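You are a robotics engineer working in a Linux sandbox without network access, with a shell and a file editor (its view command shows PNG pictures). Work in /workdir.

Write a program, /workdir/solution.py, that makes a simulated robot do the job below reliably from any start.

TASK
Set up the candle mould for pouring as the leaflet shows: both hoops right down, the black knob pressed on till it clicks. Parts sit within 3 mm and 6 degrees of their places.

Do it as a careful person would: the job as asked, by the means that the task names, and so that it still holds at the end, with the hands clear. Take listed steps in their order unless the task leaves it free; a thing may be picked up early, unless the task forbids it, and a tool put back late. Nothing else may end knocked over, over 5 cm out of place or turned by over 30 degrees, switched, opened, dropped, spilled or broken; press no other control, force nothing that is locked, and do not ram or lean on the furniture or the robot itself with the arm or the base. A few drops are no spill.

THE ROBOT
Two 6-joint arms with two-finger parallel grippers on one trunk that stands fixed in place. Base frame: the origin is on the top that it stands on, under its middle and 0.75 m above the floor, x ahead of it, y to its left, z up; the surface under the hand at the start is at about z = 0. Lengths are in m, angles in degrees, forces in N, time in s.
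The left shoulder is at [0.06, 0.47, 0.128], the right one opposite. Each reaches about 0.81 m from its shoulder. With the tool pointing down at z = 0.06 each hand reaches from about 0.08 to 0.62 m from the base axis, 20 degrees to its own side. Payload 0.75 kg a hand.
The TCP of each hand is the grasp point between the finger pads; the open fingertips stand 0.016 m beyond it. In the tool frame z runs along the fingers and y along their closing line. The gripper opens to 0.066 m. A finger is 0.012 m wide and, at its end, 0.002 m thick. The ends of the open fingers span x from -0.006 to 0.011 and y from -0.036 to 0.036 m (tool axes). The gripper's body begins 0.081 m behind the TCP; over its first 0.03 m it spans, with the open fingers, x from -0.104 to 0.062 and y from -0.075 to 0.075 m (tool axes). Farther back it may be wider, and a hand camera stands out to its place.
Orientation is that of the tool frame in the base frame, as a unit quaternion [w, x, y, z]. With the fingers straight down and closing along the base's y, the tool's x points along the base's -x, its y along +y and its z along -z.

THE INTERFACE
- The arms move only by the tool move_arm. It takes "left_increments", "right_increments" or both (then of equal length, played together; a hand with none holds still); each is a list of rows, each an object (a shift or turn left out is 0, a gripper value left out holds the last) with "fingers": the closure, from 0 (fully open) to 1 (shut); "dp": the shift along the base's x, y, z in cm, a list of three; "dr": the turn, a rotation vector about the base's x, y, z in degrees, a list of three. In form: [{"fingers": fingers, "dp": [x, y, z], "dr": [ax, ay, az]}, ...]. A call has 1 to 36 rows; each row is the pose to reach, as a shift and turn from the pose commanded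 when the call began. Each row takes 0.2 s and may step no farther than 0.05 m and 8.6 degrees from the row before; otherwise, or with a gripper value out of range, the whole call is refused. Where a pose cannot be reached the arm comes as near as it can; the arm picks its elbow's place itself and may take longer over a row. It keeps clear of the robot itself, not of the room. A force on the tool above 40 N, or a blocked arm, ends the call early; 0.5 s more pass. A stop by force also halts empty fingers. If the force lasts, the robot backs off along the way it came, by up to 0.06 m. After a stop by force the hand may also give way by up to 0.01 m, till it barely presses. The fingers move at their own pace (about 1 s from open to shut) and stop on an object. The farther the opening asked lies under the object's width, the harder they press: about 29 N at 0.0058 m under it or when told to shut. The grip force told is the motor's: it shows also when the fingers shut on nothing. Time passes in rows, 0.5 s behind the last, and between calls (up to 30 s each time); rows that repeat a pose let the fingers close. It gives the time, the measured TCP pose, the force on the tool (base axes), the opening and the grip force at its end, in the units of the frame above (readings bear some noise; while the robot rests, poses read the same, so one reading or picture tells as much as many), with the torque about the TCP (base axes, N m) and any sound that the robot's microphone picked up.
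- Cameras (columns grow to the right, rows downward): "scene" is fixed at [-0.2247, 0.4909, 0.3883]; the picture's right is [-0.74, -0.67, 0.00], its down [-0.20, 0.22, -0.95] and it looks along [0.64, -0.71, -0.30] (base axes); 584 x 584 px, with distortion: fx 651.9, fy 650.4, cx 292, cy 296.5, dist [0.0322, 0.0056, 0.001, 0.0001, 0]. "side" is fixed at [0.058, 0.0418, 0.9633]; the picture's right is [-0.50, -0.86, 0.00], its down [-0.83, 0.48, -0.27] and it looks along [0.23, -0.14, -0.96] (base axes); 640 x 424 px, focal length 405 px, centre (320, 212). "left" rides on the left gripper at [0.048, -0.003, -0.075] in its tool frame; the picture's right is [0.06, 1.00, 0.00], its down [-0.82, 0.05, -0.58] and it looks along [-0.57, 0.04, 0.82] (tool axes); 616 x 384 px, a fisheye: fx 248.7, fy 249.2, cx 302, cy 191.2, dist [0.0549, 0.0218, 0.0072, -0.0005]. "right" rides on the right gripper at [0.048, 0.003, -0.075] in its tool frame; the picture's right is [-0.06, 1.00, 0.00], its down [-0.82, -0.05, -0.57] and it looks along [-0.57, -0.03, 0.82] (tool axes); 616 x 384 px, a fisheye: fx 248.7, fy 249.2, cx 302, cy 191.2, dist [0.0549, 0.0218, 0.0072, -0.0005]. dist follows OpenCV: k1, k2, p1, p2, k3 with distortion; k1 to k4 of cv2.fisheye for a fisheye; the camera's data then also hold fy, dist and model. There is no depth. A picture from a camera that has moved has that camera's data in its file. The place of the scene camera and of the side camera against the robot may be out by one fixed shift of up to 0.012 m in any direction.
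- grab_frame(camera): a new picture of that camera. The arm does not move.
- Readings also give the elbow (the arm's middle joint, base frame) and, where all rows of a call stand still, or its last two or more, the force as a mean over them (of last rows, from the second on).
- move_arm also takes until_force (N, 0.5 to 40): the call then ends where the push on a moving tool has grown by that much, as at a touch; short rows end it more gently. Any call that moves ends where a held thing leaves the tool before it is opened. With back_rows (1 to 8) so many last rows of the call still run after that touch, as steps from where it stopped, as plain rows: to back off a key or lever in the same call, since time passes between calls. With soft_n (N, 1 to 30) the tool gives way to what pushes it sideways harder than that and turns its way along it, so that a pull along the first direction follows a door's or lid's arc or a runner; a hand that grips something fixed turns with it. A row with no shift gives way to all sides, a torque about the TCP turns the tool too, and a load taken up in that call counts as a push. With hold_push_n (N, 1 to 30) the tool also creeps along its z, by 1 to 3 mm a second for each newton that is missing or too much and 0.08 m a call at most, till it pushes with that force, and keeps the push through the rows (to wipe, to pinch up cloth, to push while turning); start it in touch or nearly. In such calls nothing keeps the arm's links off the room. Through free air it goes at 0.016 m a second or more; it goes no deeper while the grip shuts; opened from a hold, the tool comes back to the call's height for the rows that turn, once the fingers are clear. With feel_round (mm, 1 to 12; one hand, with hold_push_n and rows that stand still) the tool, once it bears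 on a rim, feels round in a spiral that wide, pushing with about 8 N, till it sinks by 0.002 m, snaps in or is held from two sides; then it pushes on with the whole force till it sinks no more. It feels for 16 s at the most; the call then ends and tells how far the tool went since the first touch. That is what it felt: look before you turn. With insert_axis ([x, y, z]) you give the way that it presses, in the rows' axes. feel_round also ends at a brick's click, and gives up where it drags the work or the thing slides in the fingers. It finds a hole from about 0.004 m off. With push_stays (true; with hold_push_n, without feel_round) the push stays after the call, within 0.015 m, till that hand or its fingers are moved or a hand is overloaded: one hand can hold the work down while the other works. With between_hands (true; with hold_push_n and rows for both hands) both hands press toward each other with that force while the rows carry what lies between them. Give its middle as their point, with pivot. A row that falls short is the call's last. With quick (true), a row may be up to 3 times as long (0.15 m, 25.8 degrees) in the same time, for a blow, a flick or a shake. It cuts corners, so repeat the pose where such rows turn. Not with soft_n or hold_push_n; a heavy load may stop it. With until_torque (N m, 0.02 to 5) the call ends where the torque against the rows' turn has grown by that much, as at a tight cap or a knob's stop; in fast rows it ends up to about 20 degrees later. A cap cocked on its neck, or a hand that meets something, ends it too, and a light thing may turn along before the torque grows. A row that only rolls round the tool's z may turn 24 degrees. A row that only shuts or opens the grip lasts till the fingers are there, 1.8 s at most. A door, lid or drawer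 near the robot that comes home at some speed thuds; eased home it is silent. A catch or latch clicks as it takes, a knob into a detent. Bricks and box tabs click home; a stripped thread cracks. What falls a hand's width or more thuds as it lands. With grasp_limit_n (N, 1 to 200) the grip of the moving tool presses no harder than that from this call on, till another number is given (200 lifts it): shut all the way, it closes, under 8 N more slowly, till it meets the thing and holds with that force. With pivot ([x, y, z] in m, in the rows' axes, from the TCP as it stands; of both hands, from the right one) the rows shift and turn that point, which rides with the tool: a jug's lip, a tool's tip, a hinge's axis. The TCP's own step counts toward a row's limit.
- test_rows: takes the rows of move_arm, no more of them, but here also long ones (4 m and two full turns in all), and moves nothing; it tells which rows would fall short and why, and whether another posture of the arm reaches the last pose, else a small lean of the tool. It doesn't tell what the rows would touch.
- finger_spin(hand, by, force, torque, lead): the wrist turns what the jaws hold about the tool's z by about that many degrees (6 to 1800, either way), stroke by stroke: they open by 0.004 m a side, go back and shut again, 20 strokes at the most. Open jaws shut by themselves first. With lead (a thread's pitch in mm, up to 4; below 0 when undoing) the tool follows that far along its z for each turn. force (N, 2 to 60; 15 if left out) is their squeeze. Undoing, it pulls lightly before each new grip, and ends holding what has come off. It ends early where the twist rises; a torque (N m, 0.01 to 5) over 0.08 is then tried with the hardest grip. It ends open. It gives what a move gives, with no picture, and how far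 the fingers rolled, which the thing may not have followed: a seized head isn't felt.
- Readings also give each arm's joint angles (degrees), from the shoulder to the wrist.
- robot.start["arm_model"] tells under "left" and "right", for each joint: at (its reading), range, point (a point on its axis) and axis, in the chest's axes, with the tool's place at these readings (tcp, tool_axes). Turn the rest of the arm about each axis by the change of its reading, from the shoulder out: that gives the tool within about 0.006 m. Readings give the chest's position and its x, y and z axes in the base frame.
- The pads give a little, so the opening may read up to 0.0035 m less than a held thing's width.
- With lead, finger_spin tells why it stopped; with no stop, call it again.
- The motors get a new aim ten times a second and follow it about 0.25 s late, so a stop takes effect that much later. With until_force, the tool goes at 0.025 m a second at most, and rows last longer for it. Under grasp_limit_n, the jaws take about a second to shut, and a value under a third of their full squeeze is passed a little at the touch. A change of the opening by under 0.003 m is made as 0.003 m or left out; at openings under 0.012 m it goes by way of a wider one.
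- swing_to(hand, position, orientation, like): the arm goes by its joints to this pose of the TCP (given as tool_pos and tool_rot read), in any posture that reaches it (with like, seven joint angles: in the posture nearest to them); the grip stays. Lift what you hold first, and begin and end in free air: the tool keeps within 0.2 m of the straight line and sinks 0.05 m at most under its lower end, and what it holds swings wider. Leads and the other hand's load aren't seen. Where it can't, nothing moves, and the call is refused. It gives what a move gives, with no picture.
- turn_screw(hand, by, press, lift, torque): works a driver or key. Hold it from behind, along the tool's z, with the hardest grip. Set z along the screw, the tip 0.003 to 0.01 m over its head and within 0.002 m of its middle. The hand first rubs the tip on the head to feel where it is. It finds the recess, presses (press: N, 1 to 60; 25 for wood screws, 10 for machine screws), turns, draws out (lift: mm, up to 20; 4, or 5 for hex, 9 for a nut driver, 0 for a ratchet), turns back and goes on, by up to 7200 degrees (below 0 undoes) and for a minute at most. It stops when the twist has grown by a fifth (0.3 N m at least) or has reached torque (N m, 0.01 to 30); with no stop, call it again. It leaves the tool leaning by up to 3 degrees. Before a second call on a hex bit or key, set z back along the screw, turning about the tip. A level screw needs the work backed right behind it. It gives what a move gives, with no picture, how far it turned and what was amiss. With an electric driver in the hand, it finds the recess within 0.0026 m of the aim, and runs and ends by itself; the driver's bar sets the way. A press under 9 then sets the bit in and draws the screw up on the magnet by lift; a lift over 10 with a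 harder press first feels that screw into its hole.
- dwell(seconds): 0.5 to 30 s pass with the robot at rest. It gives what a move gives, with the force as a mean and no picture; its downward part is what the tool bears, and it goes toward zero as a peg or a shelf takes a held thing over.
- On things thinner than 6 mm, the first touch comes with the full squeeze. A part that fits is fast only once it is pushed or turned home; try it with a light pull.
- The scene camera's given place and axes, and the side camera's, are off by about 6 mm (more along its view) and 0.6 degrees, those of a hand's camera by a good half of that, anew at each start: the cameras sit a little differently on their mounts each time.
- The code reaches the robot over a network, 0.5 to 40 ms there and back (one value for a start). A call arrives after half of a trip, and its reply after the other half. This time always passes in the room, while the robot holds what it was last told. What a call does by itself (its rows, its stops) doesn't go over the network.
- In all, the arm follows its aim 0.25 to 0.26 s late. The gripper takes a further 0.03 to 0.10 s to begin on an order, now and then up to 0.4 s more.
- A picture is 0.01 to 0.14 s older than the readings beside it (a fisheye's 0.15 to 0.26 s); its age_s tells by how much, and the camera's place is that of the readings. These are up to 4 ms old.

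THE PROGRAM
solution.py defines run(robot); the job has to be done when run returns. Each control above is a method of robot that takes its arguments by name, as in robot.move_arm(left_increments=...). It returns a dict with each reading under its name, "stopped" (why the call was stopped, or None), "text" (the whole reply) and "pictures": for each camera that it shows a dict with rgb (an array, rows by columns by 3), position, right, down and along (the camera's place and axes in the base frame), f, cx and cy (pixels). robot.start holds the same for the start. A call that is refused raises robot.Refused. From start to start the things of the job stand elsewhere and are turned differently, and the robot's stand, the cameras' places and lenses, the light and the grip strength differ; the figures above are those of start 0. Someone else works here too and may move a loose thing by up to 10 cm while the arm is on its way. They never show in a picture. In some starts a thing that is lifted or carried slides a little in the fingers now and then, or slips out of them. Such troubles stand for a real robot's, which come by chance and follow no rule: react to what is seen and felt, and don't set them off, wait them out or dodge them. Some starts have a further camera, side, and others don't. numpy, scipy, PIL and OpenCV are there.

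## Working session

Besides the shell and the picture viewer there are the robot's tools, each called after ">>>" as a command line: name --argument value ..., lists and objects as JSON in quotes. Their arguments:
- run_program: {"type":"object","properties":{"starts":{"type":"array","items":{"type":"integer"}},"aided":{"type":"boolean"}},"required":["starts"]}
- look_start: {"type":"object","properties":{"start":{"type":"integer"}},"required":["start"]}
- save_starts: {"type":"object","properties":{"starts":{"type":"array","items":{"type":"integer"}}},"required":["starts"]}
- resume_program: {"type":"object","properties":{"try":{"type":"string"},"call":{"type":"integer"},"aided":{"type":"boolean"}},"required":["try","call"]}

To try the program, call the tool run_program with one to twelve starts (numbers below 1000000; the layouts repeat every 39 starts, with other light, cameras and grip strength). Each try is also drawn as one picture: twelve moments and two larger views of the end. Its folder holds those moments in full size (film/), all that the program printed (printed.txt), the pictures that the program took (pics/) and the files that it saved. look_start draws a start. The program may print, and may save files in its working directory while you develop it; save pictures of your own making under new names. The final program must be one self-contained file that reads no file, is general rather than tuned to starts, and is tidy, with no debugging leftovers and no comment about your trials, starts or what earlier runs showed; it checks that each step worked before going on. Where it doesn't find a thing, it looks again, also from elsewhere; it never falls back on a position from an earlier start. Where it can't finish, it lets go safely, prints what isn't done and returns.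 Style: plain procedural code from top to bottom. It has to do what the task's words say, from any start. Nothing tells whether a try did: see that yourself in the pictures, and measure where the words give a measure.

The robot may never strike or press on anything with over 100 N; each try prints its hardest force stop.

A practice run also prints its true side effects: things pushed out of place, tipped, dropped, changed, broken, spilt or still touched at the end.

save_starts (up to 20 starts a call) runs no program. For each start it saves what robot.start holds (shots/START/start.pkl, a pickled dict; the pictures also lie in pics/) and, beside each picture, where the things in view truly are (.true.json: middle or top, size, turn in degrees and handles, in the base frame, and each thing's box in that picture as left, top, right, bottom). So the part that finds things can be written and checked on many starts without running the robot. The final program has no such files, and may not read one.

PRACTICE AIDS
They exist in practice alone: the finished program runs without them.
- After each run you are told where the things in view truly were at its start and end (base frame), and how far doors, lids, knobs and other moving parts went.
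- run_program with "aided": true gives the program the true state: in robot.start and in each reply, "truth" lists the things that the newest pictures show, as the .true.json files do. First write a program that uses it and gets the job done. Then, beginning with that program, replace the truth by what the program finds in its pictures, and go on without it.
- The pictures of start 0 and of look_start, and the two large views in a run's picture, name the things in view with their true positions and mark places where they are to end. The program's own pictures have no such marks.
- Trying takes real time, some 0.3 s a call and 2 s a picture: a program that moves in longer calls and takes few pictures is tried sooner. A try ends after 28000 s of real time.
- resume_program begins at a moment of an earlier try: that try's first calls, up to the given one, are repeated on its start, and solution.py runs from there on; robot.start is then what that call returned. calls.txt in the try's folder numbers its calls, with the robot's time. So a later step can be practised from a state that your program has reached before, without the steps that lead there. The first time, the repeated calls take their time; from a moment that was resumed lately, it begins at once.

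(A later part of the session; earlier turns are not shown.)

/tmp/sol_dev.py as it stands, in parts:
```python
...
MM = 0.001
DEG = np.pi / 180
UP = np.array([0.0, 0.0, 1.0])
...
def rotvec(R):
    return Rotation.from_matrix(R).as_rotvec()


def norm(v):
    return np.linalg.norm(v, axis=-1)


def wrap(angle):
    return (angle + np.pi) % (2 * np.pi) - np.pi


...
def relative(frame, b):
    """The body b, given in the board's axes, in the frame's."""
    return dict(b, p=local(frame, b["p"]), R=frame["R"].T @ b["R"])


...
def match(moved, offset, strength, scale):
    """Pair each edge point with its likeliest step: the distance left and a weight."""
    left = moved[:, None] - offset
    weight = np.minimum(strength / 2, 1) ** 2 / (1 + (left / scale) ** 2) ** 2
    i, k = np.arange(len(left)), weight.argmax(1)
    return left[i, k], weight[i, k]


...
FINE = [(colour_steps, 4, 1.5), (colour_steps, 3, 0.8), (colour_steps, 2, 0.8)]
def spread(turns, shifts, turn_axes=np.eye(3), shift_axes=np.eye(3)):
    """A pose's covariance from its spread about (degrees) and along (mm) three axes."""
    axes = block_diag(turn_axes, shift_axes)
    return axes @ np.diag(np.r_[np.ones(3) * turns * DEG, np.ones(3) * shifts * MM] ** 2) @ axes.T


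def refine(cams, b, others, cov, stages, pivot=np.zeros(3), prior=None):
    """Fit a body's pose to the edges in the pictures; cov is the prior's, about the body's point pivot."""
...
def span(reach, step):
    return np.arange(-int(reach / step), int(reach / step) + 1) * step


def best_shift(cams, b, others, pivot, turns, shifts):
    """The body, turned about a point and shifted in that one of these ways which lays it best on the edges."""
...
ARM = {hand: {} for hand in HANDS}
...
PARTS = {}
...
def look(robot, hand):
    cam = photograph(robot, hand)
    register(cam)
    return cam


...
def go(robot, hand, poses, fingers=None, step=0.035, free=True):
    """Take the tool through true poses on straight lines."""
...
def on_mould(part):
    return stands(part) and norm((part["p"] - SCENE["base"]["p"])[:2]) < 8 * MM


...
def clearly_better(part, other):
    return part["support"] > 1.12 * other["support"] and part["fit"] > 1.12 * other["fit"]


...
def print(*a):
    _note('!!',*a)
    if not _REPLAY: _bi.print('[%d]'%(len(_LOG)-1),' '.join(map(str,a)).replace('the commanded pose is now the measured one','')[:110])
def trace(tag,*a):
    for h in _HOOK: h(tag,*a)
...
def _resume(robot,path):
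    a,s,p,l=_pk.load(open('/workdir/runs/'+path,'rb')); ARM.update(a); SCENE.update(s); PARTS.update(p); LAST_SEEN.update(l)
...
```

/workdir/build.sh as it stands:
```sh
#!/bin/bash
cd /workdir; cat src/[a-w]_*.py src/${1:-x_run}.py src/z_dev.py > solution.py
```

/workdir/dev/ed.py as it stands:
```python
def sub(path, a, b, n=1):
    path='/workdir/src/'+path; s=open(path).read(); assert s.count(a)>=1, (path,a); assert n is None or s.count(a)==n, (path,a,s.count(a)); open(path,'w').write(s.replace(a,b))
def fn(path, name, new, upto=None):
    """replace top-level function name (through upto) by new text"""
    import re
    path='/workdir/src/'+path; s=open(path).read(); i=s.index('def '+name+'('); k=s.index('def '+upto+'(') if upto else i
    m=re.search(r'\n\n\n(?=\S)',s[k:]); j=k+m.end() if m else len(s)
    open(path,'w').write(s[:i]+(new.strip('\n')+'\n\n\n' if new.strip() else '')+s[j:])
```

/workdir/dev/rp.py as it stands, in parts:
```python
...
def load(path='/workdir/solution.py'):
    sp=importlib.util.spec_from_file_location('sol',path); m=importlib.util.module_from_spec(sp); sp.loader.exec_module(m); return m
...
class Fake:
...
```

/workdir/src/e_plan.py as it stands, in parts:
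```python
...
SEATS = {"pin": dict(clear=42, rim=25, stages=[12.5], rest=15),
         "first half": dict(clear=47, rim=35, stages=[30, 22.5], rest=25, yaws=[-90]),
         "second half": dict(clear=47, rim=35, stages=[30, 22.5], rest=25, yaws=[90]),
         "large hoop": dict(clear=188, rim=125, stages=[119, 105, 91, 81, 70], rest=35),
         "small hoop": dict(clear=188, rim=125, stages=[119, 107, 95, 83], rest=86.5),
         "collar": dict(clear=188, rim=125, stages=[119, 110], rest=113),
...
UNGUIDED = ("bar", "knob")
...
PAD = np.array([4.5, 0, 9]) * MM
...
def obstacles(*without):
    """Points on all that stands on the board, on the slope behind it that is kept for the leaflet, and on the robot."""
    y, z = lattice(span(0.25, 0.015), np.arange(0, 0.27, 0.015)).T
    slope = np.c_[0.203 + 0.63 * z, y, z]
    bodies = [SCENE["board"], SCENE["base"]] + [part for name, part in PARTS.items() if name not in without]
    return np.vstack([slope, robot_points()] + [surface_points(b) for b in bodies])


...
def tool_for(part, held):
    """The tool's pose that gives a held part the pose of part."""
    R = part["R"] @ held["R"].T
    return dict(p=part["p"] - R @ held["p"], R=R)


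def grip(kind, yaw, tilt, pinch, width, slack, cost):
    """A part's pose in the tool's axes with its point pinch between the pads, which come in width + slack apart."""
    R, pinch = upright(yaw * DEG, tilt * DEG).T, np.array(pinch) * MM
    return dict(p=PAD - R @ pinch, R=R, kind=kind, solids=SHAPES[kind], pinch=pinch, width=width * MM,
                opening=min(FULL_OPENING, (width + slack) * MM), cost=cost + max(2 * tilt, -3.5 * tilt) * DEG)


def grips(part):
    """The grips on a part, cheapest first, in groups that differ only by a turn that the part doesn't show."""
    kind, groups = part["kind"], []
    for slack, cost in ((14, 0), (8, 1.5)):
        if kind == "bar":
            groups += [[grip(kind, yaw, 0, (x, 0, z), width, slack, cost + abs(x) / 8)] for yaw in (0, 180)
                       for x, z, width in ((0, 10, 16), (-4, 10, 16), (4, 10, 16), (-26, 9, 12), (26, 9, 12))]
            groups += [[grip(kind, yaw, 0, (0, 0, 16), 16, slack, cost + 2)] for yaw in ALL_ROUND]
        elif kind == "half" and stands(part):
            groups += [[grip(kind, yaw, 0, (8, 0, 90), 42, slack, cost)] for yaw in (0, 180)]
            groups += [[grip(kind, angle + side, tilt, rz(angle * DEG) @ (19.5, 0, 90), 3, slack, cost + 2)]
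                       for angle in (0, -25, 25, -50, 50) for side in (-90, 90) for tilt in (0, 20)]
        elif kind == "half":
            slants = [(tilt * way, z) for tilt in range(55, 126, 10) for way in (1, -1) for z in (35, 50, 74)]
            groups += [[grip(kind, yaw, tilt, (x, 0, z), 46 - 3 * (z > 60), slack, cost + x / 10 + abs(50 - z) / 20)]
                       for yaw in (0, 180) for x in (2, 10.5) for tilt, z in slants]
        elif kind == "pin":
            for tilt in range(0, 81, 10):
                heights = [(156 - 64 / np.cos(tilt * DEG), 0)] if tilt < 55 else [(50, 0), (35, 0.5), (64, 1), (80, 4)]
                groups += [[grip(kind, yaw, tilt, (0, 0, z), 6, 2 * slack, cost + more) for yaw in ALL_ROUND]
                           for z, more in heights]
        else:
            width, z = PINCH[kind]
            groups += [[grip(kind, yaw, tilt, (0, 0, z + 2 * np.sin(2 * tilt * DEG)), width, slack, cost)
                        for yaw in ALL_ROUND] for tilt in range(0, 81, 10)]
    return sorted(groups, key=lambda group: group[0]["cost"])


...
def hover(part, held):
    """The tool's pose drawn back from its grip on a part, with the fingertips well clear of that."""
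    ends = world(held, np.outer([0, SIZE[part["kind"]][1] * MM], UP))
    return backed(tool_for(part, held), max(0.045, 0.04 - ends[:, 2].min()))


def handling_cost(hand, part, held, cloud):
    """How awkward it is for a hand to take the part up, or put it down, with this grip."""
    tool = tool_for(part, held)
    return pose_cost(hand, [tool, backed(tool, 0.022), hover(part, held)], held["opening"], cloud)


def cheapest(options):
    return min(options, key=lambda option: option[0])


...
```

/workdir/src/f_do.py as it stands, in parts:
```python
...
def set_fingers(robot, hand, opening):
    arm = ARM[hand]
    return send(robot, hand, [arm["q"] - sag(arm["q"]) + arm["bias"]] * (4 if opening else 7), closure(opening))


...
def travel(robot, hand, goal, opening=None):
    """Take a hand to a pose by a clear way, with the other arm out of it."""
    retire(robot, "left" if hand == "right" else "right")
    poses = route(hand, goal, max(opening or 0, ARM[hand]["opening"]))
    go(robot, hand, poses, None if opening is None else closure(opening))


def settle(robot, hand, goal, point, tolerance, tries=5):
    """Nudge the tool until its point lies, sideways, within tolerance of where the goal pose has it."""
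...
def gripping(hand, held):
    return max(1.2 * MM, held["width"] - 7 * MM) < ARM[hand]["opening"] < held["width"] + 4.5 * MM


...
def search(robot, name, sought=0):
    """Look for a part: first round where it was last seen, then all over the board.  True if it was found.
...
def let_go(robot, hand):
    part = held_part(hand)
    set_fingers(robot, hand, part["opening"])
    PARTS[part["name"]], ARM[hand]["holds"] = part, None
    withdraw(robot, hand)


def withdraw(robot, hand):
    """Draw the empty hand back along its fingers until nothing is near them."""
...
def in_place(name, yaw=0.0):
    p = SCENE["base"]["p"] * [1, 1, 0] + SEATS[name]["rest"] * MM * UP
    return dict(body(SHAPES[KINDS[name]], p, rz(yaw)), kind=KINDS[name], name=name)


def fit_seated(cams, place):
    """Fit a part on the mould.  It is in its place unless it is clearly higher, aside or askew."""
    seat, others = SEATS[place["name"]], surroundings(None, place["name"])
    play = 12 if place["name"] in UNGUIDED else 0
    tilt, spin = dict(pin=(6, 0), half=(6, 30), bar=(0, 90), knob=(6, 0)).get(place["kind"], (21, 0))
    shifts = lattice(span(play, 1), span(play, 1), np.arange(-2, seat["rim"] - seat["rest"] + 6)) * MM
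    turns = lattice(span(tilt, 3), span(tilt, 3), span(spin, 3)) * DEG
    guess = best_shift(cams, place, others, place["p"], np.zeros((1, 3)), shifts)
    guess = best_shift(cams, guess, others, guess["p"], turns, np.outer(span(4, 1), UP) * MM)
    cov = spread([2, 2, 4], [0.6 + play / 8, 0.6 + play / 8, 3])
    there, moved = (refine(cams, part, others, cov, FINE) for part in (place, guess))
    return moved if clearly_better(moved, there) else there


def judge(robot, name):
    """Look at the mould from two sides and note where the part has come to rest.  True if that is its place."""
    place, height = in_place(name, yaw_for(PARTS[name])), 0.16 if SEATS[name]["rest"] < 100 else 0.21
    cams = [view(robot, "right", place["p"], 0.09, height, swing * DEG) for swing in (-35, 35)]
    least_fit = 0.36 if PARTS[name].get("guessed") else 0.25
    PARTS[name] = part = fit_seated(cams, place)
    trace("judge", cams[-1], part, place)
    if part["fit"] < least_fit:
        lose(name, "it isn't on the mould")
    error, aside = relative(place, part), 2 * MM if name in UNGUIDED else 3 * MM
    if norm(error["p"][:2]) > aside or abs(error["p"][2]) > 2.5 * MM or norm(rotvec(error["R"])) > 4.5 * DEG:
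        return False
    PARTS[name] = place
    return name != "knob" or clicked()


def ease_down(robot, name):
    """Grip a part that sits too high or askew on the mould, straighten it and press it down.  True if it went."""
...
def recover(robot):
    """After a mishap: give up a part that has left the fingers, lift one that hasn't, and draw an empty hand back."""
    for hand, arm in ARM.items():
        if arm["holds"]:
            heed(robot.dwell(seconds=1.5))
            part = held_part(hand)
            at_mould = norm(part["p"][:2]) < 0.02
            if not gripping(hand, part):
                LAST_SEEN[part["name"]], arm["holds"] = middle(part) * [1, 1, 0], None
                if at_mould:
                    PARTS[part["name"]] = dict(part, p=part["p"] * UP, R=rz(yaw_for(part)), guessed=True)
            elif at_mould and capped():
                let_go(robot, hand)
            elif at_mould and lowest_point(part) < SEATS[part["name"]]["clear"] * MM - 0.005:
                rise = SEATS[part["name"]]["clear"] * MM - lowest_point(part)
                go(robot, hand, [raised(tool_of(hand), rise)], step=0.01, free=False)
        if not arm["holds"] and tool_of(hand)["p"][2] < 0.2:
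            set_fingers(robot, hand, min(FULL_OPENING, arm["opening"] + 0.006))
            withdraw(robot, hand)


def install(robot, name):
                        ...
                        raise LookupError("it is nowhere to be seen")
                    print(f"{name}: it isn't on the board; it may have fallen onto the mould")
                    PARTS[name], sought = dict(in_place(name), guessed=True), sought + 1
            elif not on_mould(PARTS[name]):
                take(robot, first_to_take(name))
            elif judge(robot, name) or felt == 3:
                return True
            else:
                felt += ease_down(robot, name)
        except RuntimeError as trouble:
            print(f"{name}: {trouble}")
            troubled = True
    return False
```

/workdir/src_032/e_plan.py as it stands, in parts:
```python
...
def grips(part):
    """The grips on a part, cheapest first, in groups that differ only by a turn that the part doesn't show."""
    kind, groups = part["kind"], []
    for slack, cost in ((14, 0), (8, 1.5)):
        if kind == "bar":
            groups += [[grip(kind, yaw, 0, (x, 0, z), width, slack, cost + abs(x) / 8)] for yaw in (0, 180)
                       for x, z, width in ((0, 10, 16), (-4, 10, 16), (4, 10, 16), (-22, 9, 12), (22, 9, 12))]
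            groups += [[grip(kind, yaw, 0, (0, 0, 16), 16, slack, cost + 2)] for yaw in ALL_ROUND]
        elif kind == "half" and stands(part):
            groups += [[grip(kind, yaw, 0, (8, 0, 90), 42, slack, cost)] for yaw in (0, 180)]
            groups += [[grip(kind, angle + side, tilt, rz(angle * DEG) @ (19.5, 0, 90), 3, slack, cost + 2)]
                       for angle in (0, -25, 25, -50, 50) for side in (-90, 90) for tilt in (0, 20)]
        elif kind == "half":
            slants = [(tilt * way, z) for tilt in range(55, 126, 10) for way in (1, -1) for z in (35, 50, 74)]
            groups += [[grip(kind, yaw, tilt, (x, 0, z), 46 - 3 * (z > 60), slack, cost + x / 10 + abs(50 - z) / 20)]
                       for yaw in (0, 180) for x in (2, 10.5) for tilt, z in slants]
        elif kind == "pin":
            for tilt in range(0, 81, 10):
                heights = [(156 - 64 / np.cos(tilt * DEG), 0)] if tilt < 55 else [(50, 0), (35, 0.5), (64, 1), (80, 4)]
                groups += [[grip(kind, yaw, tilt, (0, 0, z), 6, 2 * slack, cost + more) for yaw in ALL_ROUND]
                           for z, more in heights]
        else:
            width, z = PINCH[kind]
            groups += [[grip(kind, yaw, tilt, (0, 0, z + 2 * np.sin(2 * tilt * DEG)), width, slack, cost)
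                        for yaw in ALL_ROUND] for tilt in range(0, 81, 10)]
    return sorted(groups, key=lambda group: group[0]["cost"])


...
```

```bash
cd /workdir/dev; python3 - <<'E'
from ed import *
sub('e_plan.py',"(-26, 9, 12), (26, 9, 12)","(-22, 9, 12), (22, 9, 12)")
sub('f_do.py','''            elif at_mould and capped():
                let_go(robot, hand)
''','')
fn('f_do.py','capped','''
def square_bar(robot):
    """Pinch a wing of the bar, which is down but askew, and bring it round to its place.  True if it came along."""
    place, cloud = in_place("bar", yaw_for(PARTS["bar"])), obstacles("bar")
    bar = dict(in_place("bar", yaw_of(PARTS["bar"])), p=np.r_[PARTS["bar"]["p"][:2], place["p"][2]])
    wings = [grip("bar", yaw, 0, (x, 0, 9), 12, 14, 0) for yaw in (0, 180) for x in (-26, 26)]
    cost, held = cheapest((handling_cost("right", bar, held, cloud) + handling_cost("right", place, held, cloud), held)
                          for held in wings)
    if cost == np.inf:
        raise RuntimeError("its wings are out of reach")
    travel(robot, "right", hover(bar, held), held["opening"])
    look(robot, "right")
    go(robot, "right", [hover(bar, held), tool_for(bar, held)], step=0.012)
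    settle(robot, "right", tool_for(bar, held), PAD, 1.0 * MM, 3)
    set_fingers(robot, "right", 0)
    trace("shut", "right", ARM["right"]["opening"])
    pinched = gripping("right", held)
    if pinched:
        go(robot, "right", [tool_for(place, held)], step=0.004, free=False)
        settle(robot, "right", tool_for(place, held), held["p"], 0.7 * MM, 4)
        PARTS["bar"] = place
    set_fingers(robot, "right", held["opening"])
    withdraw(robot, "right")
    return pinched
''')
fn('f_do.py','yaw_for','''
def yaw_of(part):
    return np.arctan2(part["R"][1, 0], part["R"][0, 0])


def yaw_for(part):
    """The yaw nearest to its own that a part may have on the mould."""
    allowed = np.array(SEATS[part["name"]].get("yaws", [yaw_of(part) / DEG])) * DEG
    return allowed[np.abs(wrap(allowed - yaw_of(part))).argmin()]
''')
sub('f_do.py','''    guess = best_shift(cams, place, others, place["p"], np.zeros((1, 3)), shifts)
    guess = best_shift(cams, guess, others, guess["p"], turns, np.outer(span(4, 1), UP) * MM)
    cov = spread([2, 2, 4], [0.6 + play / 8, 0.6 + play / 8, 3])
    there, moved = (refine(cams, part, others, cov, FINE) for part in (place, guess))
    return moved if clearly_better(moved, there) else there
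''','''    shifted = best_shift(cams, place, others, place["p"], np.zeros((1, 3)), shifts)
    guesses = [best_shift(cams, part, others, part["p"], turns, np.outer(span(4, 1), UP) * MM)
               for part in (place, shifted)]
    cov = spread([2, 2, 4], [0.6 + play / 8, 0.6 + play / 8, 3])
    there, *moved = (refine(cams, part, others, cov, FINE) for part in [place] + guesses)
    best = max(moved, key=lambda part: part["support"] * part["fit"])
    return best if clearly_better(best, there) else there
''')
sub('f_do.py','''    error, aside = relative(place, part), 2 * MM if name in UNGUIDED else 3 * MM
    if norm(error["p"][:2]) > aside or abs(error["p"][2]) > 2.5 * MM or norm(rotvec(error["R"])) > 4.5 * DEG:
''','''    error, (aside, askew) = relative(place, part), (2, 3.5) if name in UNGUIDED else (3, 4.5)
    if norm(error["p"][:2]) > aside * MM or abs(error["p"][2]) > 2.5 * MM or norm(rotvec(error["R"])) > askew * DEG:
''')
sub('f_do.py','''            else:
                felt += ease_down(robot, name)
''','''            elif name == "bar" and bar_is_down():
                felt += square_bar(robot)
            else:
                felt += ease_down(robot, name)
''')
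sub('f_do.py','''def square_bar(robot):''','''def bar_is_down():
    capped = "knob" in PARTS and on_mould(PARTS["knob"])
    return capped or PARTS["bar"]["p"][2] < (SEATS["bar"]["rest"] + 2.5) * MM


def square_bar(robot):''')
E
cd /workdir; ./build.sh; cp solution.py /tmp/sol_dev.py
cat > dev/t43.py <<'E'
# replay every judge of the given runs with the present code
from rp import *
import glob,re
m=load('/tmp/sol_dev.py')
only=os.environ.get('ONLY')
for d in sys.argv[1:]:
  for run in sorted(glob.glob('/workdir/runs/'+d)):
    run=os.path.basename(run)
    if not os.path.exists(f'/workdir/runs/{run}/log.pkl'): continue
    lines=open(f'/workdir/runs/{run}/notes.txt').read().split('\n'); R=Fake(run)
    for i,l in enumerate(lines):
        g=re.match(r'== (.*) \(call (\d+),',l)
        nxt=[x for x in lines[i+1:i+4] if not x.startswith(('  register','  base'))]
        if g and nxt and nxt[0].startswith('  judge') and (not only or g[1] in only):
            try: m._resume(R,f'{run}/mark_{g[2]}.pkl')
            except Exception as e: continue
            R.i=int(g[2]); m._HOOK[:]=[]; out=[]
            m._HOOK.append(lambda tag,*a: out.append(a) if tag=='judge' else None)
            try: ok=m.judge(R,g[1])
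            except (RuntimeError,End) as e: ok=str(e)
            if not out: print(run,g[1],'no replay'); continue
            _,p,pl=out[0]; e=m.relative(pl,p); old=re.search(r' (\d\.\d\d)/',nxt[0])[1]
            if ok is not True or abs(float(old)-p['fit'])>0.015 or only: print(run,g[1],ok,'%.2f/%.0f'%(p['fit'],p['support']),e['p']*1e3,m.rotvec(e['R'])/m.DEG,'| old',old,nxt[0].split('moved')[1],flush=True)
    print(run,'done',flush=True) if not only else 0
E
cd dev; (ONLY=bar timeout 550 python3 t43.py '033_*' > /tmp/a.txt 2>&1 &  timeout 550 python3 t43.py '025_*' > /tmp/b.txt 2>&1; wait); cat /tmp/a.txt /tmp/b.txt
```

```text
033_start206 bar False 0.64/122 [ 0.9   0.51 -0.05] [-0.07  0.08  6.23] | old 0.64  (-0.5 0.9 -0.0) (-0.1 -0.1 6.2)
033_start206 bar True 0.67/135 [-0.41  1.33 -0.47] [-0.68 -0.54  3.14] | old 0.67  (-1.3 -0.4 -0.5) (0.5 -0.7 3.1)
033_start207 bar False 0.66/116 [ 0.22 -0.51 -0.14] [-0.36  0.25  5.4 ] | old 0.66  (0.5 0.2 -0.1) (-0.2 -0.4 5.4)
033_start207 bar False 0.65/112 [ 0.58 -0.41 -0.21] [-0.31  0.16  4.64] | old 0.65  (0.4 0.6 -0.2) (-0.2 -0.3 4.6)
033_start207 bar True 0.67/123 [-0.19  0.09 -0.09] [-0.25  0.51  0.4 ] | old 0.67  (-0.1 -0.2 -0.1) (-0.5 -0.3 0.4)
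033_start208 bar False 0.61/106 [ 0.7  -0.81  0.08] [-1.51 -0.05  5.08] | old 0.61  (0.8 0.7 0.1) (0.0 -1.5 5.1)
033_start208 bar True 0.61/111 [-0.48 -0.35 -0.13] [-0.58  0.17  0.71] | old 0.61  (0.3 -0.5 -0.1) (-0.2 -0.6 0.7)
033_start209 bar False 0.57/95 [-0.53  0.64  0.4 ] [0.41 0.17 4.87] | old 0.57  (0.6 0.5 0.4) (0.2 -0.4 4.9)
033_start209 bar False 0.59/107 [ 1.18 -0.18  0.03] [ 0.21 -1.01  4.28] | old 0.59  (-0.2 -1.2 0.0) (-1.0 -0.2 4.3)
033_start210 bar False 0.66/112 [-1.27  0.32 -0.27] [ 1.01 -0.53  5.69] | old 0.66  (0.3 1.3 -0.3) (-0.5 -1.0 5.7)
033_start210 bar False 0.60/107 [-0.86 -0.22 -0.14] [  0.51  -0.32 -11.54] | old 0.25  (-0.3 0.7 0.4) (0.2 0.2 -0.2)
033_start211 bar False 0.55/102 [-0.48  0.35 -0.33] [ 0.05 -0.26  5.21] | old 0.55  (0.4 0.5 -0.3) (-0.3 -0.0 5.2)
033_start211 bar True 0.54/106 [ 1.69 -0.89 -0.01] [-0.   -0.97  0.9 ] | old 0.54  (-0.9 -1.7 -0.0) (-1.0 0.0 0.9)
025_start128 done
025_start131 done
025_start139 done
025_start141 done
025_start142 done
025_start143 done
025_start149 done
025_start150 done
025_start152 done
025_start153 done
025_start154 bar False 0.63/170 [-0.34 -0.09  0.29] [ 0.72 -0.05  5.33] | old 0.63  (-0.1 0.3 0.3) (-0.0 -0.7 5.3)
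025_start154 done
025_start155 done
```

```bash
cd /workdir; cat > dev/hook_bar.py <<'E'

# dev: leave the bar askew, in most starts until the knob is on
_seat=seat_part; _judge=judge; _LATE=[]
def seat_part(robot,hand,name,yaw):
    if name=="bar":
        rng=np.random.default_rng(int(robot.start['pictures']['left']['rgb'].sum())); d=rng.choice([-1,1])*rng.choice([5,7,10,15,30,60])
        _LATE.append(rng.random()<0.75); yaw+=d*DEG; print('HOOK bar off by',d,'late' if _LATE[-1] else 'early')
    return _seat(robot,hand,name,yaw)
def judge(robot,name):
    if name=="bar" and _LATE and _LATE[-1] and not on_mould(PARTS["knob"]):
        PARTS[name]=in_place(name,yaw_of(PARTS[name])); return True
    return _judge(robot,name)
E
./build.sh; cat dev/hook_bar.py >> solution.py; python3 -c "import ast;ast.parse(open('/workdir/solution.py').read())"; awk 'length>120' src/[a-x]_*.py
```

```text
    for h in HANDS: print(h, len(ARM[h]["shots"]), (ARM[h]["errors"]/np.r_[[DEG]*6,[MM]*3,[DEG]*3,[MM]*3]).round(1).tolist())
```

>>> run_program --starts '[212,213,214,215,216,217,218,219]'

```text
start 212: the program ran to its end; ended at 664 s after 289 calls; force stops 0; side effects: none; picture: runs/034_start212/film.png
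truly, at the start (base frame, m): wick pin middle [0.52, -0.075, 0.087], turned 177.0 degrees; mould half middle [0.234, -0.077, 0.059], turned 139.0 degrees; mould half middle [0.328, 0.068, 0.059], turned -25.0 degrees; large hoop middle [0.241, -0.265, 0.017], turned 150.0 degrees; small hoop middle [0.282, -0.456, 0.017], turned 163.0 degrees; pouring collar middle [0.499, -0.216, 0.023], turned 163.0 degrees; centring bar middle [0.491, -0.45, 0.016], turned 28.0 degrees; wick knob middle [0.477, 0.068, 0.02], turned -4.0 degrees; tea towel middle [0.422, 0.4, 0.003], its own corners [[0.536, 0.567, 0.001], [0.531, 0.565, 0.003], [0.532, 0.559, 0.004], [0.532, 0.554, 0.006]], 26% lying open; mould base middle [0.365, -0.215, 0.022], turned -90.0 degrees; mould kit board middle [0.385, -0.215, 0.011], turned -90.0 degrees; mould leaflet middle [0.67, -0.215, 0.133], turned -90.0 degrees; ball finial middle [0.46, -0.26, 0.672], turned -90.0 degrees
truly, at the end (base frame, m): wick pin middle [0.365, -0.215, 0.093], turned 174.0 degrees; mould half middle [0.366, -0.203, 0.075], turned 89.0 degrees; mould half middle [0.365, -0.227, 0.075], turned -90.0 degrees; large hoop middle [0.366, -0.215, 0.043], turned 89.0 degrees; small hoop middle [0.365, -0.215, 0.095], turned -159.0 degrees; pouring collar middle [0.365, -0.215, 0.127], turned -166.0 degrees; centring bar middle [0.364, -0.216, 0.148], turned 90.0 degrees; wick knob middle [0.365, -0.215, 0.168], turned -66.0 degrees; tea towel middle [0.422, 0.4, 0.003], its own corners [[0.536, 0.567, 0.001], [0.531, 0.565, 0.003], [0.532, 0.559, 0.004], [0.532, 0.554, 0.006]], 26% lying open; mould base middle [0.365, -0.215, 0.022], turned -90.0 degrees; mould kit board middle [0.385, -0.215, 0.011], turned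 -90.0 degrees
[199] HOOK bar off by 15 late
[289] The mould is set up.

start 213: the program ran to its end; ended at 674 s after 277 calls; force stops 0; side effects: none; picture: runs/034_start213/film.png
truly, at the start (base frame, m): wick pin middle [0.326, 0.064, 0.087], turned -171.0 degrees; mould half middle [0.187, 0.001, 0.059], turned 89.0 degrees; mould half middle [0.202, 0.122, 0.059], turned 29.0 degrees; large hoop middle [0.265, -0.245, 0.017], turned -90.0 degrees; small hoop middle [0.173, -0.266, 0.017], turned -138.0 degrees; pouring collar middle [0.454, 0.04, 0.023], turned -167.0 degrees; centring bar middle [0.376, -0.405, 0.016], turned 151.0 degrees; wick knob middle [0.32, 0.202, 0.02], turned -33.0 degrees; mould base middle [0.315, -0.115, 0.022], turned -90.0 degrees; mould kit board middle [0.335, -0.115, 0.011], turned -90.0 degrees; mould leaflet middle [0.62, -0.115, 0.133], turned -90.0 degrees
truly, at the end (base frame, m): wick pin middle [0.315, -0.115, 0.093], turned -170.0 degrees; mould half middle [0.316, -0.103, 0.075], turned 90.0 degrees; mould half middle [0.316, -0.126, 0.075], turned -90.0 degrees; large hoop middle [0.316, -0.114, 0.043], turned -23.0 degrees; small hoop middle [0.315, -0.115, 0.095], turned -135.0 degrees; pouring collar middle [0.315, -0.114, 0.127], turned -158.0 degrees; centring bar middle [0.314, -0.116, 0.148], turned -90.0 degrees; wick knob middle [0.314, -0.116, 0.168], turned -105.0 degrees; tea towel middle [0.371, 0.5, 0.003], its own corners [[0.486, 0.667, 0.001], [0.481, 0.665, 0.003], [0.482, 0.659, 0.004], [0.482, 0.654, 0.006]], 26% lying open
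[56] first half: the left arm was stopped: stopped in row 18 (left hand): the held thing left the tool; 
[203] HOOK bar off by 30 late
[217] knob: it isn't where it was
[277] The mould is set up.

start 214: the program ran to its end; ended at 616 s after 261 calls; force stops 0; side effects: none; picture: runs/034_start214/film.png
truly, at the start (base frame, m): wick pin middle [0.379, 0.014, 0.087], turned 1.0 degrees; mould half middle [0.334, 0.128, 0.059], turned 52.0 degrees; mould half middle [0.264, 0.033, 0.059], turned 1.0 degrees; large hoop middle [0.281, -0.245, 0.017], turned -114.0 degrees; small hoop middle [0.349, -0.347, 0.017], turned 20.0 degrees; pouring collar middle [0.489, -0.049, 0.023], turned -18.0 degrees; centring bar middle [0.425, -0.383, 0.016], turned 69.0 degrees; wick knob middle [0.393, 0.112, 0.02], turned 104.0 degrees; tea towel middle [0.422, 0.5, 0.003], its own corners [[0.536, 0.667, 0.001], [0.531, 0.665, 0.003], [0.532, 0.658, 0.004], [0.532, 0.654, 0.006]], 26% lying open; mould base middle [0.365, -0.115, 0.022], turned -90.0 degrees; mould kit board middle [0.385, -0.115, 0.011], turned -90.0 degrees
truly, at the end (base frame, m): wick pin middle [0.365, -0.116, 0.093], turned -15.0 degrees; mould half middle [0.365, -0.104, 0.075], turned 89.0 degrees; mould half middle [0.365, -0.127, 0.075], turned -90.0 degrees; large hoop middle [0.365, -0.115, 0.043], turned -128.0 degrees; small hoop middle [0.364, -0.115, 0.095], turned 46.0 degrees; pouring collar middle [0.364, -0.115, 0.127], turned -68.0 degrees; centring bar middle [0.364, -0.116, 0.148], turned -90.0 degrees; wick knob middle [0.364, -0.116, 0.168], turned 59.0 degrees; tea towel middle [0.422, 0.5, 0.003], its own corners [[0.536, 0.667, 0.001],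 [0.531, 0.665, 0.003], [0.532, 0.658, 0.004], [0.532, 0.654, 0.006]], 26% lying open
[189] HOOK bar off by 15 late
[261] The mould is set up.

start 215: the program ran to its end; ended at 877 s after 363 calls; force stops 0; side effects: none; picture: runs/034_start215/film.png
truly, at the start (base frame, m): wick pin middle [0.489, -0.216, 0.087], turned -119.0 degrees; mould half middle [0.227, 0.075, 0.059], turned -90.0 degrees; mould half middle [0.304, -0.01, 0.059], turned 122.0 degrees; large hoop middle [0.274, -0.241, 0.017], turned -117.0 degrees; small hoop middle [0.254, -0.374, 0.017], turned -36.0 degrees; pouring collar middle [0.487, -0.34, 0.023], turned -72.0 degrees; centring bar middle [0.437, -0.413, 0.016], turned -13.0 degrees; wick knob middle [0.361, 0.167, 0.02], turned -130.0 degrees; tea towel middle [0.421, 0.5, 0.003], its own corners [[0.536, 0.667, 0.001], [0.531, 0.665, 0.003], [0.532, 0.659, 0.004], [0.532, 0.654, 0.006]], 26% lying open; mould base middle [0.365, -0.115, 0.022], turned -90.0 degrees
truly, at the end (base frame, m): wick pin middle [0.365, -0.115, 0.093], turned -103.0 degrees; mould half middle [0.365, -0.103, 0.075], turned 90.0 degrees; mould half middle [0.365, -0.126, 0.075], turned -90.0 degrees; large hoop middle [0.365, -0.115, 0.043], turned -134.0 degrees; small hoop middle [0.365, -0.115, 0.095], turned -22.0 degrees; pouring collar middle [0.365, -0.114, 0.127], turned -28.0 degrees; centring bar middle [0.365, -0.115, 0.148], turned 150.0 degrees; wick knob middle [0.365, -0.115, 0.168], turned -174.0 degrees; tea towel middle [0.421, 0.5, 0.003], its own corners [[0.536, 0.667, 0.001], [0.531, 0.665, 0.003], [0.532, 0.659, 0.004], [0.532, 0.654, 0.006]], 26% lying open
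[170] collar: it isn't where it was
[202] HOOK bar off by 60 late
[264] bar: it isn't on the mould
[294] bar: it isn't on the board; it may have fallen onto the mould
[298] bar: it isn't on the mould
[328] bar: it isn't on the board; it may have fallen onto the mould
[332] bar: it isn't on the mould
[362] bar: it is nowhere to be seen
[363] Not done: bar

start 216: the program ran to its end; ended at 635 s after 271 calls; force stops 0; side effects: none; picture: runs/034_start216/film.png
truly, at the start (base frame, m): wick pin middle [0.487, 0.025, 0.087], turned -35.0 degrees; mould half middle [0.224, -0.123, 0.059], turned -169.0 degrees; mould half middle [0.331, 0.165, 0.059], turned -107.0 degrees; large hoop middle [0.229, -0.237, 0.017], turned 154.0 degrees; small hoop middle [0.26, -0.363, 0.017], turned 131.0 degrees; pouring collar middle [0.468, -0.178, 0.023], turned 101.0 degrees; centring bar middle [0.466, -0.374, 0.016], turned -145.0 degrees; wick knob middle [0.453, 0.186, 0.02], turned -25.0 degrees; mould base middle [0.365, -0.115, 0.022], turned -90.0 degrees; mould kit board middle [0.385, -0.115, 0.011], turned -90.0 degrees; mould leaflet middle [0.67, -0.115, 0.133], turned -90.0 degrees; pillar candle middle [0.46, -0.08, 0.695], turned -90.0 degrees; candle dish middle [0.46, -0.01, 0.666], turned -90.0 degrees
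truly, at the end (base frame, m): wick pin middle [0.365, -0.115, 0.093], turned -34.0 degrees; mould half middle [0.365, -0.104, 0.075], turned 91.0 degrees; mould half middle [0.365, -0.127, 0.075], turned -89.0 degrees; large hoop middle [0.365, -0.115, 0.043], turned 141.0 degrees; small hoop middle [0.365, -0.115, 0.095], turned 171.0 degrees; pouring collar middle [0.365, -0.116, 0.127], turned 148.0 degrees; centring bar middle [0.365, -0.115, 0.148], turned -90.0 degrees; wick knob middle [0.365, -0.115, 0.168], turned -69.0 degrees; tea towel middle [0.422, 0.5, 0.003], its own corners [[0.536, 0.667, 0.001], [0.531, 0.665, 0.003], [0.532, 0.658, 0.004], [0.532, 0.654, 0.006]], 26% lying open
[136] small hoop: it isn't where it was
[195] HOOK bar off by -30 early
[271] The mould is set up.

start 217: the program ran to its end; ended at 823 s after 341 calls; force stops 0; side effects: none; picture: runs/034_start217/film.png
truly, at the start (base frame, m): wick pin middle [0.544, 0.018, 0.051], turned -93.0 degrees; mould half middle [0.263, -0.045, 0.059], turned 28.0 degrees; mould half middle [0.243, 0.042, 0.059], turned 73.0 degrees; large hoop middle [0.243, -0.197, 0.017], turned 145.0 degrees; small hoop middle [0.273, -0.314, 0.017], turned -19.0 degrees; pouring collar middle [0.486, -0.113, 0.023], turned -61.0 degrees; centring bar middle [0.457, -0.415, 0.016], turned -83.0 degrees; wick knob middle [0.361, 0.168, 0.02], turned -149.0 degrees; mould base middle [0.365, -0.115, 0.022], turned -90.0 degrees; mould kit board middle [0.385, -0.115, 0.011], turned -90.0 degrees; ball finial middle [0.46, -0.16, 0.672], turned -90.0 degrees; mould leaflet middle [0.67, -0.115, 0.133], turned -90.0 degrees
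truly, at the end (base frame, m): wick pin middle [0.365, -0.115, 0.093], turned -12.0 degrees; mould half middle [0.366, -0.127, 0.075], turned -89.0 degrees; mould half middle [0.366, -0.103, 0.075], turned 90.0 degrees; large hoop middle [0.365, -0.115, 0.043], turned 117.0 degrees; small hoop middle [0.366, -0.115, 0.095], turned 0.0 degrees; pouring collar middle [0.366, -0.114, 0.127], turned -30.0 degrees; centring bar middle [0.365, -0.115, 0.148], turned -30.0 degrees; wick knob middle [0.365, -0.115, 0.168], turned -179.0 degrees; tea towel middle [0.422, 0.5, 0.003], its own corners [[0.536, 0.667, 0.001], [0.531, 0.665, 0.003], [0.532, 0.658, 0.004], [0.532, 0.654, 0.006]], 26% lying open
[176] HOOK bar off by 60 late
[242] bar: it isn't on the mould
[272] bar: it isn't on the board; it may have fallen onto the mould
[276] bar: it isn't on the mould
[306] bar: it isn't on the board; it may have fallen onto the mould
[310] bar: it isn't on the mould
[340] bar: it is nowhere to be seen
[341] Not done: bar

start 218: the program ran to its end; ended at 675 s after 293 calls; force stops 0; side effects: none; picture: runs/034_start218/film.png
truly, at the start (base frame, m): wick pin middle [0.471, -0.171, 0.087], turned -125.0 degrees; mould half middle [0.294, -0.006, 0.059], turned -122.0 degrees; mould half middle [0.25, 0.165, 0.059], turned -12.0 degrees; large hoop middle [0.289, -0.256, 0.017], turned -173.0 degrees; small hoop middle [0.315, -0.335, 0.017], turned -90.0 degrees; pouring collar middle [0.514, 0.047, 0.023], turned -93.0 degrees; centring bar middle [0.394, -0.41, 0.016], turned -48.0 degrees; wick knob middle [0.4, 0.167, 0.02], turned 47.0 degrees; tea towel middle [0.421, 0.5, 0.003], its own corners [[0.536, 0.667, 0.001], [0.531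, 0.665, 0.003], [0.532, 0.659, 0.004], [0.532, 0.654, 0.006]], 26% lying open; mould base middle [0.365, -0.115, 0.022], turned -90.0 degrees; mould kit board middle [0.385, -0.115, 0.011], turned -90.0 degrees; mould leaflet middle [0.67, -0.115, 0.133], turned -90.0 degrees
truly, at the end (base frame, m): wick pin middle [0.365, -0.115, 0.093], turned -63.0 degrees; mould half middle [0.364, -0.103, 0.075], turned 95.0 degrees; mould half middle [0.366, -0.126, 0.075], turned -85.0 degrees; large hoop middle [0.365, -0.115, 0.043], turned 170.0 degrees; small hoop middle [0.366, -0.114, 0.095], turned -76.0 degrees; pouring collar middle [0.365, -0.114, 0.127], turned -94.0 degrees; centring bar middle [0.365, -0.115, 0.148], turned 90.0 degrees; wick knob middle [0.365, -0.115, 0.168], turned 32.0 degrees; tea towel middle [0.421, 0.5, 0.003], its own corners [[0.536, 0.667, 0.001], [0.531, 0.665, 0.003], [0.532, 0.659, 0.004], [0.532, 0.654, 0.006]], 26% lying open
[156] small hoop: it isn't where it was
[213] HOOK bar off by 30 early
[293] The mould is set up.

start 219: the program ran to its end; ended at 635 s after 271 calls; force stops 0; side effects: none; picture: runs/034_start219/film.png
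truly, at the start (base frame, m): wick pin middle [0.433, 0.088, 0.087], turned 95.0 degrees; mould half middle [0.272, -0.063, 0.059], turned -3.0 degrees; mould half middle [0.281, 0.12, 0.059], turned -177.0 degrees; large hoop middle [0.238, -0.16, 0.017], turned 8.0 degrees; small hoop middle [0.259, -0.346, 0.017], turned 59.0 degrees; pouring collar middle [0.517, 0.045, 0.023], turned -9.0 degrees; centring bar middle [0.445, -0.432, 0.016], turned 135.0 degrees; wick knob middle [0.437, 0.156, 0.02], turned -86.0 degrees; mould base middle [0.365, -0.115, 0.022], turned -90.0 degrees; mould kit board middle [0.385, -0.115, 0.011], turned -90.0 degrees; mould leaflet middle [0.67, -0.115, 0.133], turned -90.0 degrees
truly, at the end (base frame, m): wick pin middle [0.365, -0.115, 0.093], turned 87.0 degrees; mould half middle [0.365, -0.104, 0.075], turned 91.0 degrees; mould half middle [0.366, -0.127, 0.075], turned -89.0 degrees; large hoop middle [0.365, -0.115, 0.043], turned -35.0 degrees; small hoop middle [0.366, -0.115, 0.095], turned 72.0 degrees; pouring collar middle [0.366, -0.115, 0.127], turned -9.0 degrees; centring bar middle [0.365, -0.115, 0.148], turned -90.0 degrees; wick knob middle [0.365, -0.115, 0.168], turned -100.0 degrees; tea towel middle [0.421, 0.5, 0.003], its own corners [[0.536, 0.667, 0.001], [0.531, 0.665, 0.003], [0.532, 0.659, 0.004], [0.532, 0.654, 0.006]], 26% lying open
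[195] HOOK bar off by -10 early
[271] The mould is set up.
```

```bash
cd /workdir; grep "judge\|base\|!!" runs/034_start218/notes.txt | cut -c1-130; awk '/== first half/{f=1} /== large hoop/{f=0} f' runs/034_start218/notes.txt | grep "held\|foot\|==" | cut -c1-130 | tail -32; grep -h "judge.*bar" runs/034_start21[57]/notes.txt; grep -h -A8 "judge.*bar" runs/034_start212/notes.txt
```

```text
  judge pic18 pin 0.52/263 (0.3 -0.2 15.1) moved (0.4 -0.6 0.1) (-0.3 0.1 -0.0)
  judge pic27 first half 0.60/211 (0.5 1.1 25.0) moved (0.2 0.5 0.0) (-0.3 0.3 1.7)
  judge pic33 second half 0.55/132 (0.3 0.3 25.3) moved (0.2 0.2 0.3) (0.1 0.2 4.0)
  judge pic39 large hoop 0.72/188 (0.4 -0.2 35.0) moved (-0.0 -0.4 0.0) (0.3 -0.8 1.4)
!! small hoop: it isn't where it was
  judge pic48 small hoop 0.60/186 (0.1 -0.2 87.4) moved (0.1 -0.1 0.9) (-0.2 0.2 -0.3)
  judge pic54 collar 0.61/317 (0.2 1.3 113.3) moved (0.2 1.2 0.3) (0.1 0.2 1.8)
!! HOOK bar off by 30 early
  judge pic59 bar 0.69/205 (0.8 0.9 140.7) moved (0.6 1.1 -0.3) (-0.2 -0.1 30.3)
  judge pic62 bar 0.69/189 (0.2 -0.5 141.1) moved (-0.0 -0.3 0.1) (-0.1 -0.6 -0.2)
  judge pic70 knob 0.80/128 (-0.4 -0.2 157.4) moved (0.1 0.3 -0.1) (-0.0 0.2 -0.0)
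  judge pic72 bar 0.66/123 (0.3 0.1 140.7) moved (0.8 0.5 -0.3) (-0.9 -0.8 -0.3)
!! The mould is set up.
== first half (call 66, pic 18)
== first half (call 73, pic 20)
  held pic21 first half 0.57/214 at (-121.2 80.2 29.8) change (-0.5 0.4 -0.2) (-0.2 0.0 -0.4)
  foot put (-120.8 79.0 9.1) [1.1, -4.3, 2.7]
== first half (call 80, pic 21)
== first half (call 89, pic 23)
  held pic24 first half 0.59/188 at (-2.7 -55.7 46.8) change (0.1 0.4 -0.8) (-0.3 -0.1 0.4)
  held pic25 first half 0.57/181 at (0.7 -7.3 43.8) change (-0.1 -0.3 -0.1) (0.3 -0.1 0.0)
  foot 30 (1.3 0.4 30.5) [2.8, 3.7, 0.6]
  foot 22.5 (1.2 1.5 25.4) [3.5, 2.8, 2.7]
== first half (call 102, pic 25)
== second half (call 106, pic 27)
== second half (call 112, pic 29)
  held pic30 second half 0.63/202 at (0.2 55.0 47.7) change (-0.2 -0.1 -0.0) (0.1 -0.0 -0.1)
  held pic31 second half 0.54/168 at (-0.2 7.7 42.8) change (-0.4 -0.1 0.3) (0.0 0.2 0.9)
  foot 30 (0.5 1.0 33.3) [3.0, 4.7, 4.6]
  foot 22.5 (0.2 2.4 26.4) [1.5, 2.9, 4.4]
== second half (call 124, pic 31)
  judge pic66 bar 0.19/33 (-0.3 -0.6 141.5) moved (0.2 0.4 0.5) (-0.7 0.4 0.8)
  judge pic82 bar 0.20/34 (-0.7 -1.4 142.3) moved (-0.2 -0.3 1.3) (-1.0 -0.1 1.8)
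  judge pic98 bar 0.18/31 (-0.4 -1.0 141.8) moved (0.1 0.1 0.8) (-0.8 0.5 0.2)
  judge pic60 bar 0.20/61 (-3.5 -0.5 176.4) moved (-3.7 -0.0 35.4) (1.7 -0.3 -0.5)
  judge pic76 bar 0.19/59 (-4.0 -4.0 178.3) moved (-4.3 -3.6 37.3) (0.2 -0.6 0.1)
  judge pic92 bar 0.18/58 (-3.4 -3.5 177.1) moved (-3.6 -3.1 36.1) (0.1 -1.1 0.5)
  judge pic70 bar 0.67/132 (0.4 0.1 141.2) moved (0.6 0.4 0.2) (-0.2 -0.4 15.0)
  settle 0 (0.1 0.5 -0.2)
  shut 10.9
  settle 2 (0.1 0.2 -0.3)
== bar (call 284, pic 71)
  judge pic73 bar 0.63/128 (-0.6 -0.8 141.0) moved (-0.3 -0.5 0.0) (0.2 -0.1 -0.0)
!! The mould is set up.
cpu 48 s, calls 289, pictures 73
```

```bash
cd /workdir; for r in 019 020 022 025 033 034; do grep -h "judge.*half" runs/${r}_*/notes.txt; done | python3 -c "
import sys,re,numpy as np
d={'first':[],'second':[]}
for l in sys.stdin:
    g=re.search(r'(first|second) half (\S+)/.*\((\S+) (\S+) (\S+)\)$',l.strip()); d[g[1]].append(float(g[5]))
for k,v in d.items(): v=np.array(v); print(k,len(v),v.std().round(2),np.sort(np.abs(v))[-12:])
"
```

```text
first 64 1.21 [2.4 2.5 2.5 2.6 2.6 2.6 3.4 3.5 3.8 4.2 5.  5.5]
second 63 2.32 [2.9 3.  3.  3.1 3.2 3.2 3.3 3.3 3.5 3.8 4.  4.1]
```

```bash
cd /workdir; python3 - <<'E'
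import glob,re,numpy as np
rows=[]
for r in ['019','020','022','025','033','034']:
  for f in sorted(glob.glob(f'runs/{r}_*/notes.txt')):
    t=open(f).read()
    a=re.findall(r'judge \S+ first half .*\((\S+) (\S+) (\S+)\)\n',t); b=re.findall(r'judge \S+ second half .*moved \((\S+) (\S+) (\S+)\) \((\S+) (\S+) (\S+)\)\n',t)
    tk=re.findall(r'take second half \S+ right (.*?)\) \(',t)
    h=re.findall(r'held \S+ second half .*\((\S+) (\S+) (\S+)\)\n',t)
    if a and b: rows.append((f[5:17],float(a[-1][2]),float(b[-1][5]),float(b[-1][0]),float(b[-1][1]),tk[-1] if tk else ''))
v=np.array([r[1:5] for r in rows]); print(len(v),'mean',v.mean(0).round(2),'std',v.std(0).round(2),'corr',np.corrcoef(v.T).round(2))
print(' '.join('%.0f/%.0f'%(r[1],r[2]) for r in rows))
from collections import Counter; print(Counter(r[5] for r in rows))
E
```

```text
62 mean [1.76 0.29 0.01 0.29] std [0.75 2.29 0.35 0.31] corr [[ 1.   -0.15 -0.09 -0.14]
 [-0.15  1.   -0.16  0.55]
 [-0.09 -0.16  1.    0.07]
 [-0.14  0.55  0.07  1.  ]]
1/-1 1/-2 2/1 2/-2 4/-2 1/0 1/2 1/-1 0/1 2/-2 1/0 2/2 2/-2 2/2 1/-3 3/1 1/1 1/3 1/3 2/-3 1/-2 1/1 2/4 2/3 1/3 2/-3 1/-3 2/2 2/2 2/2 1/3 2/2 2/-2 2/1 3/-2 1/3 1/2 2/2 2/1 1/-3 2/2 1/3 2/2 1/-2 2/-2 2/2 1/-2 2/2 2/2 2/-2 1/-2 2/3 2/-3 2/4 1/-2 4/-3 3/-1 2/-3 3/2 2/3 2/4 4/-3
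Counter({'tilt 0 open 56 pinch (8.0 0.0 90.0': 62})
```

```bash
cd /workdir; grep "^==" runs/034_start218/notes.txt | tr '\n' ';' | cut -c1-900; echo; awk '/== large hoop/{f=1} /== collar/{f=0} f' runs/034_start218/notes.txt | grep "held\|foot\|==" | cut -c1-130; printf 'def run(robot):\n    pass\n' > solution.py
```

```text
== pin (call 25, pic 11);== pin (call 33, pic 13);== pin (call 62, pic 16);== first half (call 66, pic 18);== first half (call 73, pic 20);== first half (call 80, pic 21);== first half (call 89, pic 23);== first half (call 102, pic 25);== second half (call 106, pic 27);== second half (call 112, pic 29);== second half (call 124, pic 31);== large hoop (call 128, pic 33);== large hoop (call 134, pic 35);== large hoop (call 150, pic 37);== small hoop (call 154, pic 39);== small hoop (call 156, pic 40);== small hoop (call 162, pic 42);== small hoop (call 168, pic 44);== small hoop (call 181, pic 46);== collar (call 185, pic 48);== collar (call 192, pic 50);== collar (call 202, pic 52);== bar (call 206, pic 54);== bar (call 213, pic 56);== bar (call 230, pic 57);== bar (call 247, pic 60);== knob (call 251, pic 62);== knob (call 258, pic 64);== knob (call 264, pic 65);== knob (call 273, pic 67)

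== large hoop (call 128, pic 33)
== large hoop (call 134, pic 35)
  held pic36 large hoop 0.80/430 at (0.3 -0.0 184.6) change (0.0 0.0 4.2) (0.1 0.2 -0.0)
  held pic37 large hoop 0.81/432 at (0.2 -0.9 133.7) change (0.0 0.0 -0.0) (0.0 0.0 -0.0)
  foot 119 (1.4 0.5 118.9) [1.2, 0.9, -0.8]
  foot 105 (1.5 1.5 106.8) [2.3, 2.6, 1.5]
  foot 91 (1.1 1.1 92.1) [3.8, 4.0, 0.9]
  foot 81 (0.8 0.1 82.7) [-0.1, 0.3, -0.4]
  foot 70 (0.9 0.8 70.8) [-1.3, -0.3, -0.5]
== large hoop (call 150, pic 37)
== small hoop (call 154, pic 39)
== small hoop (call 156, pic 40)
== small hoop (call 162, pic 42)
== small hoop (call 168, pic 44)
  held pic45 small hoop 0.39/208 at (-0.2 -1.8 187.9) change (0.2 0.0 0.2) (-0.2 -0.2 -0.0)
  held pic46 small hoop 0.43/223 at (-0.6 -1.9 132.4) change (0.1 0.2 -0.1) (-0.7 0.1 0.0)
  foot 119 (-0.5 -0.7 118.3) [-0.8, -0.8, -0.9]
  foot 107 (-0.1 0.0 106.0) [-1.7, -1.3, -2.3]
  foot 95 (0.3 -0.1 93.9) [-0.3, -0.3, -1.3]
  foot 83 (0.2 1.3 87.5) [1.6, 2.0, 4.7]
== small hoop (call 181, pic 46)
```

>>> resume_program --try "034_start218" --call 128

```text
start 218: the program ran to its end; ended at 304 s after 0 calls; force stops 0; side effects: none; picture: runs/035_start218/film.png
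truly, at the start (base frame, m): wick pin middle [0.471, -0.171, 0.087], turned -125.0 degrees; mould half middle [0.294, -0.006, 0.059], turned -122.0 degrees; mould half middle [0.25, 0.165, 0.059], turned -12.0 degrees; large hoop middle [0.289, -0.256, 0.017], turned -173.0 degrees; small hoop middle [0.315, -0.335, 0.017], turned -90.0 degrees; pouring collar middle [0.514, 0.047, 0.023], turned -93.0 degrees; centring bar middle [0.394, -0.41, 0.016], turned -48.0 degrees; wick knob middle [0.4, 0.167, 0.02], turned 47.0 degrees; tea towel middle [0.421, 0.5, 0.003], its own corners [[0.536, 0.667, 0.001], [0.531, 0.665, 0.003], [0.532, 0.659, 0.004], [0.532, 0.654, 0.006]], 26% lying open; mould base middle [0.365, -0.115, 0.022], turned -90.0 degrees; mould kit board middle [0.385, -0.115, 0.011], turned -90.0 degrees; mould leaflet middle [0.67, -0.115, 0.133], turned -90.0 degrees
truly, at the end (base frame, m): wick pin middle [0.365, -0.114, 0.093], turned -63.0 degrees; mould half middle [0.364, -0.103, 0.075], turned 97.0 degrees; mould half middle [0.366, -0.126, 0.075], turned -85.0 degrees; large hoop middle [0.289, -0.256, 0.017], turned -173.0 degrees; small hoop middle [0.315, -0.335, 0.017], turned -90.0 degrees; pouring collar middle [0.514, 0.047, 0.023], turned -93.0 degrees; centring bar middle [0.394, -0.41, 0.016], turned -48.0 degrees; wick knob middle [0.4, 0.167, 0.02], turned 47.0 degrees; mould base middle [0.365, -0.115, 0.022], turned -90.0 degrees; mould kit board middle [0.385, -0.115, 0.011], turned -90.0 degrees; tea towel middle [0.421, 0.5, 0.003], its own corners [[0.536, 0.667, 0.001], [0.531, 0.665, 0.003], [0.532, 0.659, 0.004], [0.532, 0.654, 0.006]], 26% lying open; mould leaflet middle [0.67, -0.115, 0.133], turned -90.0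 degrees
```

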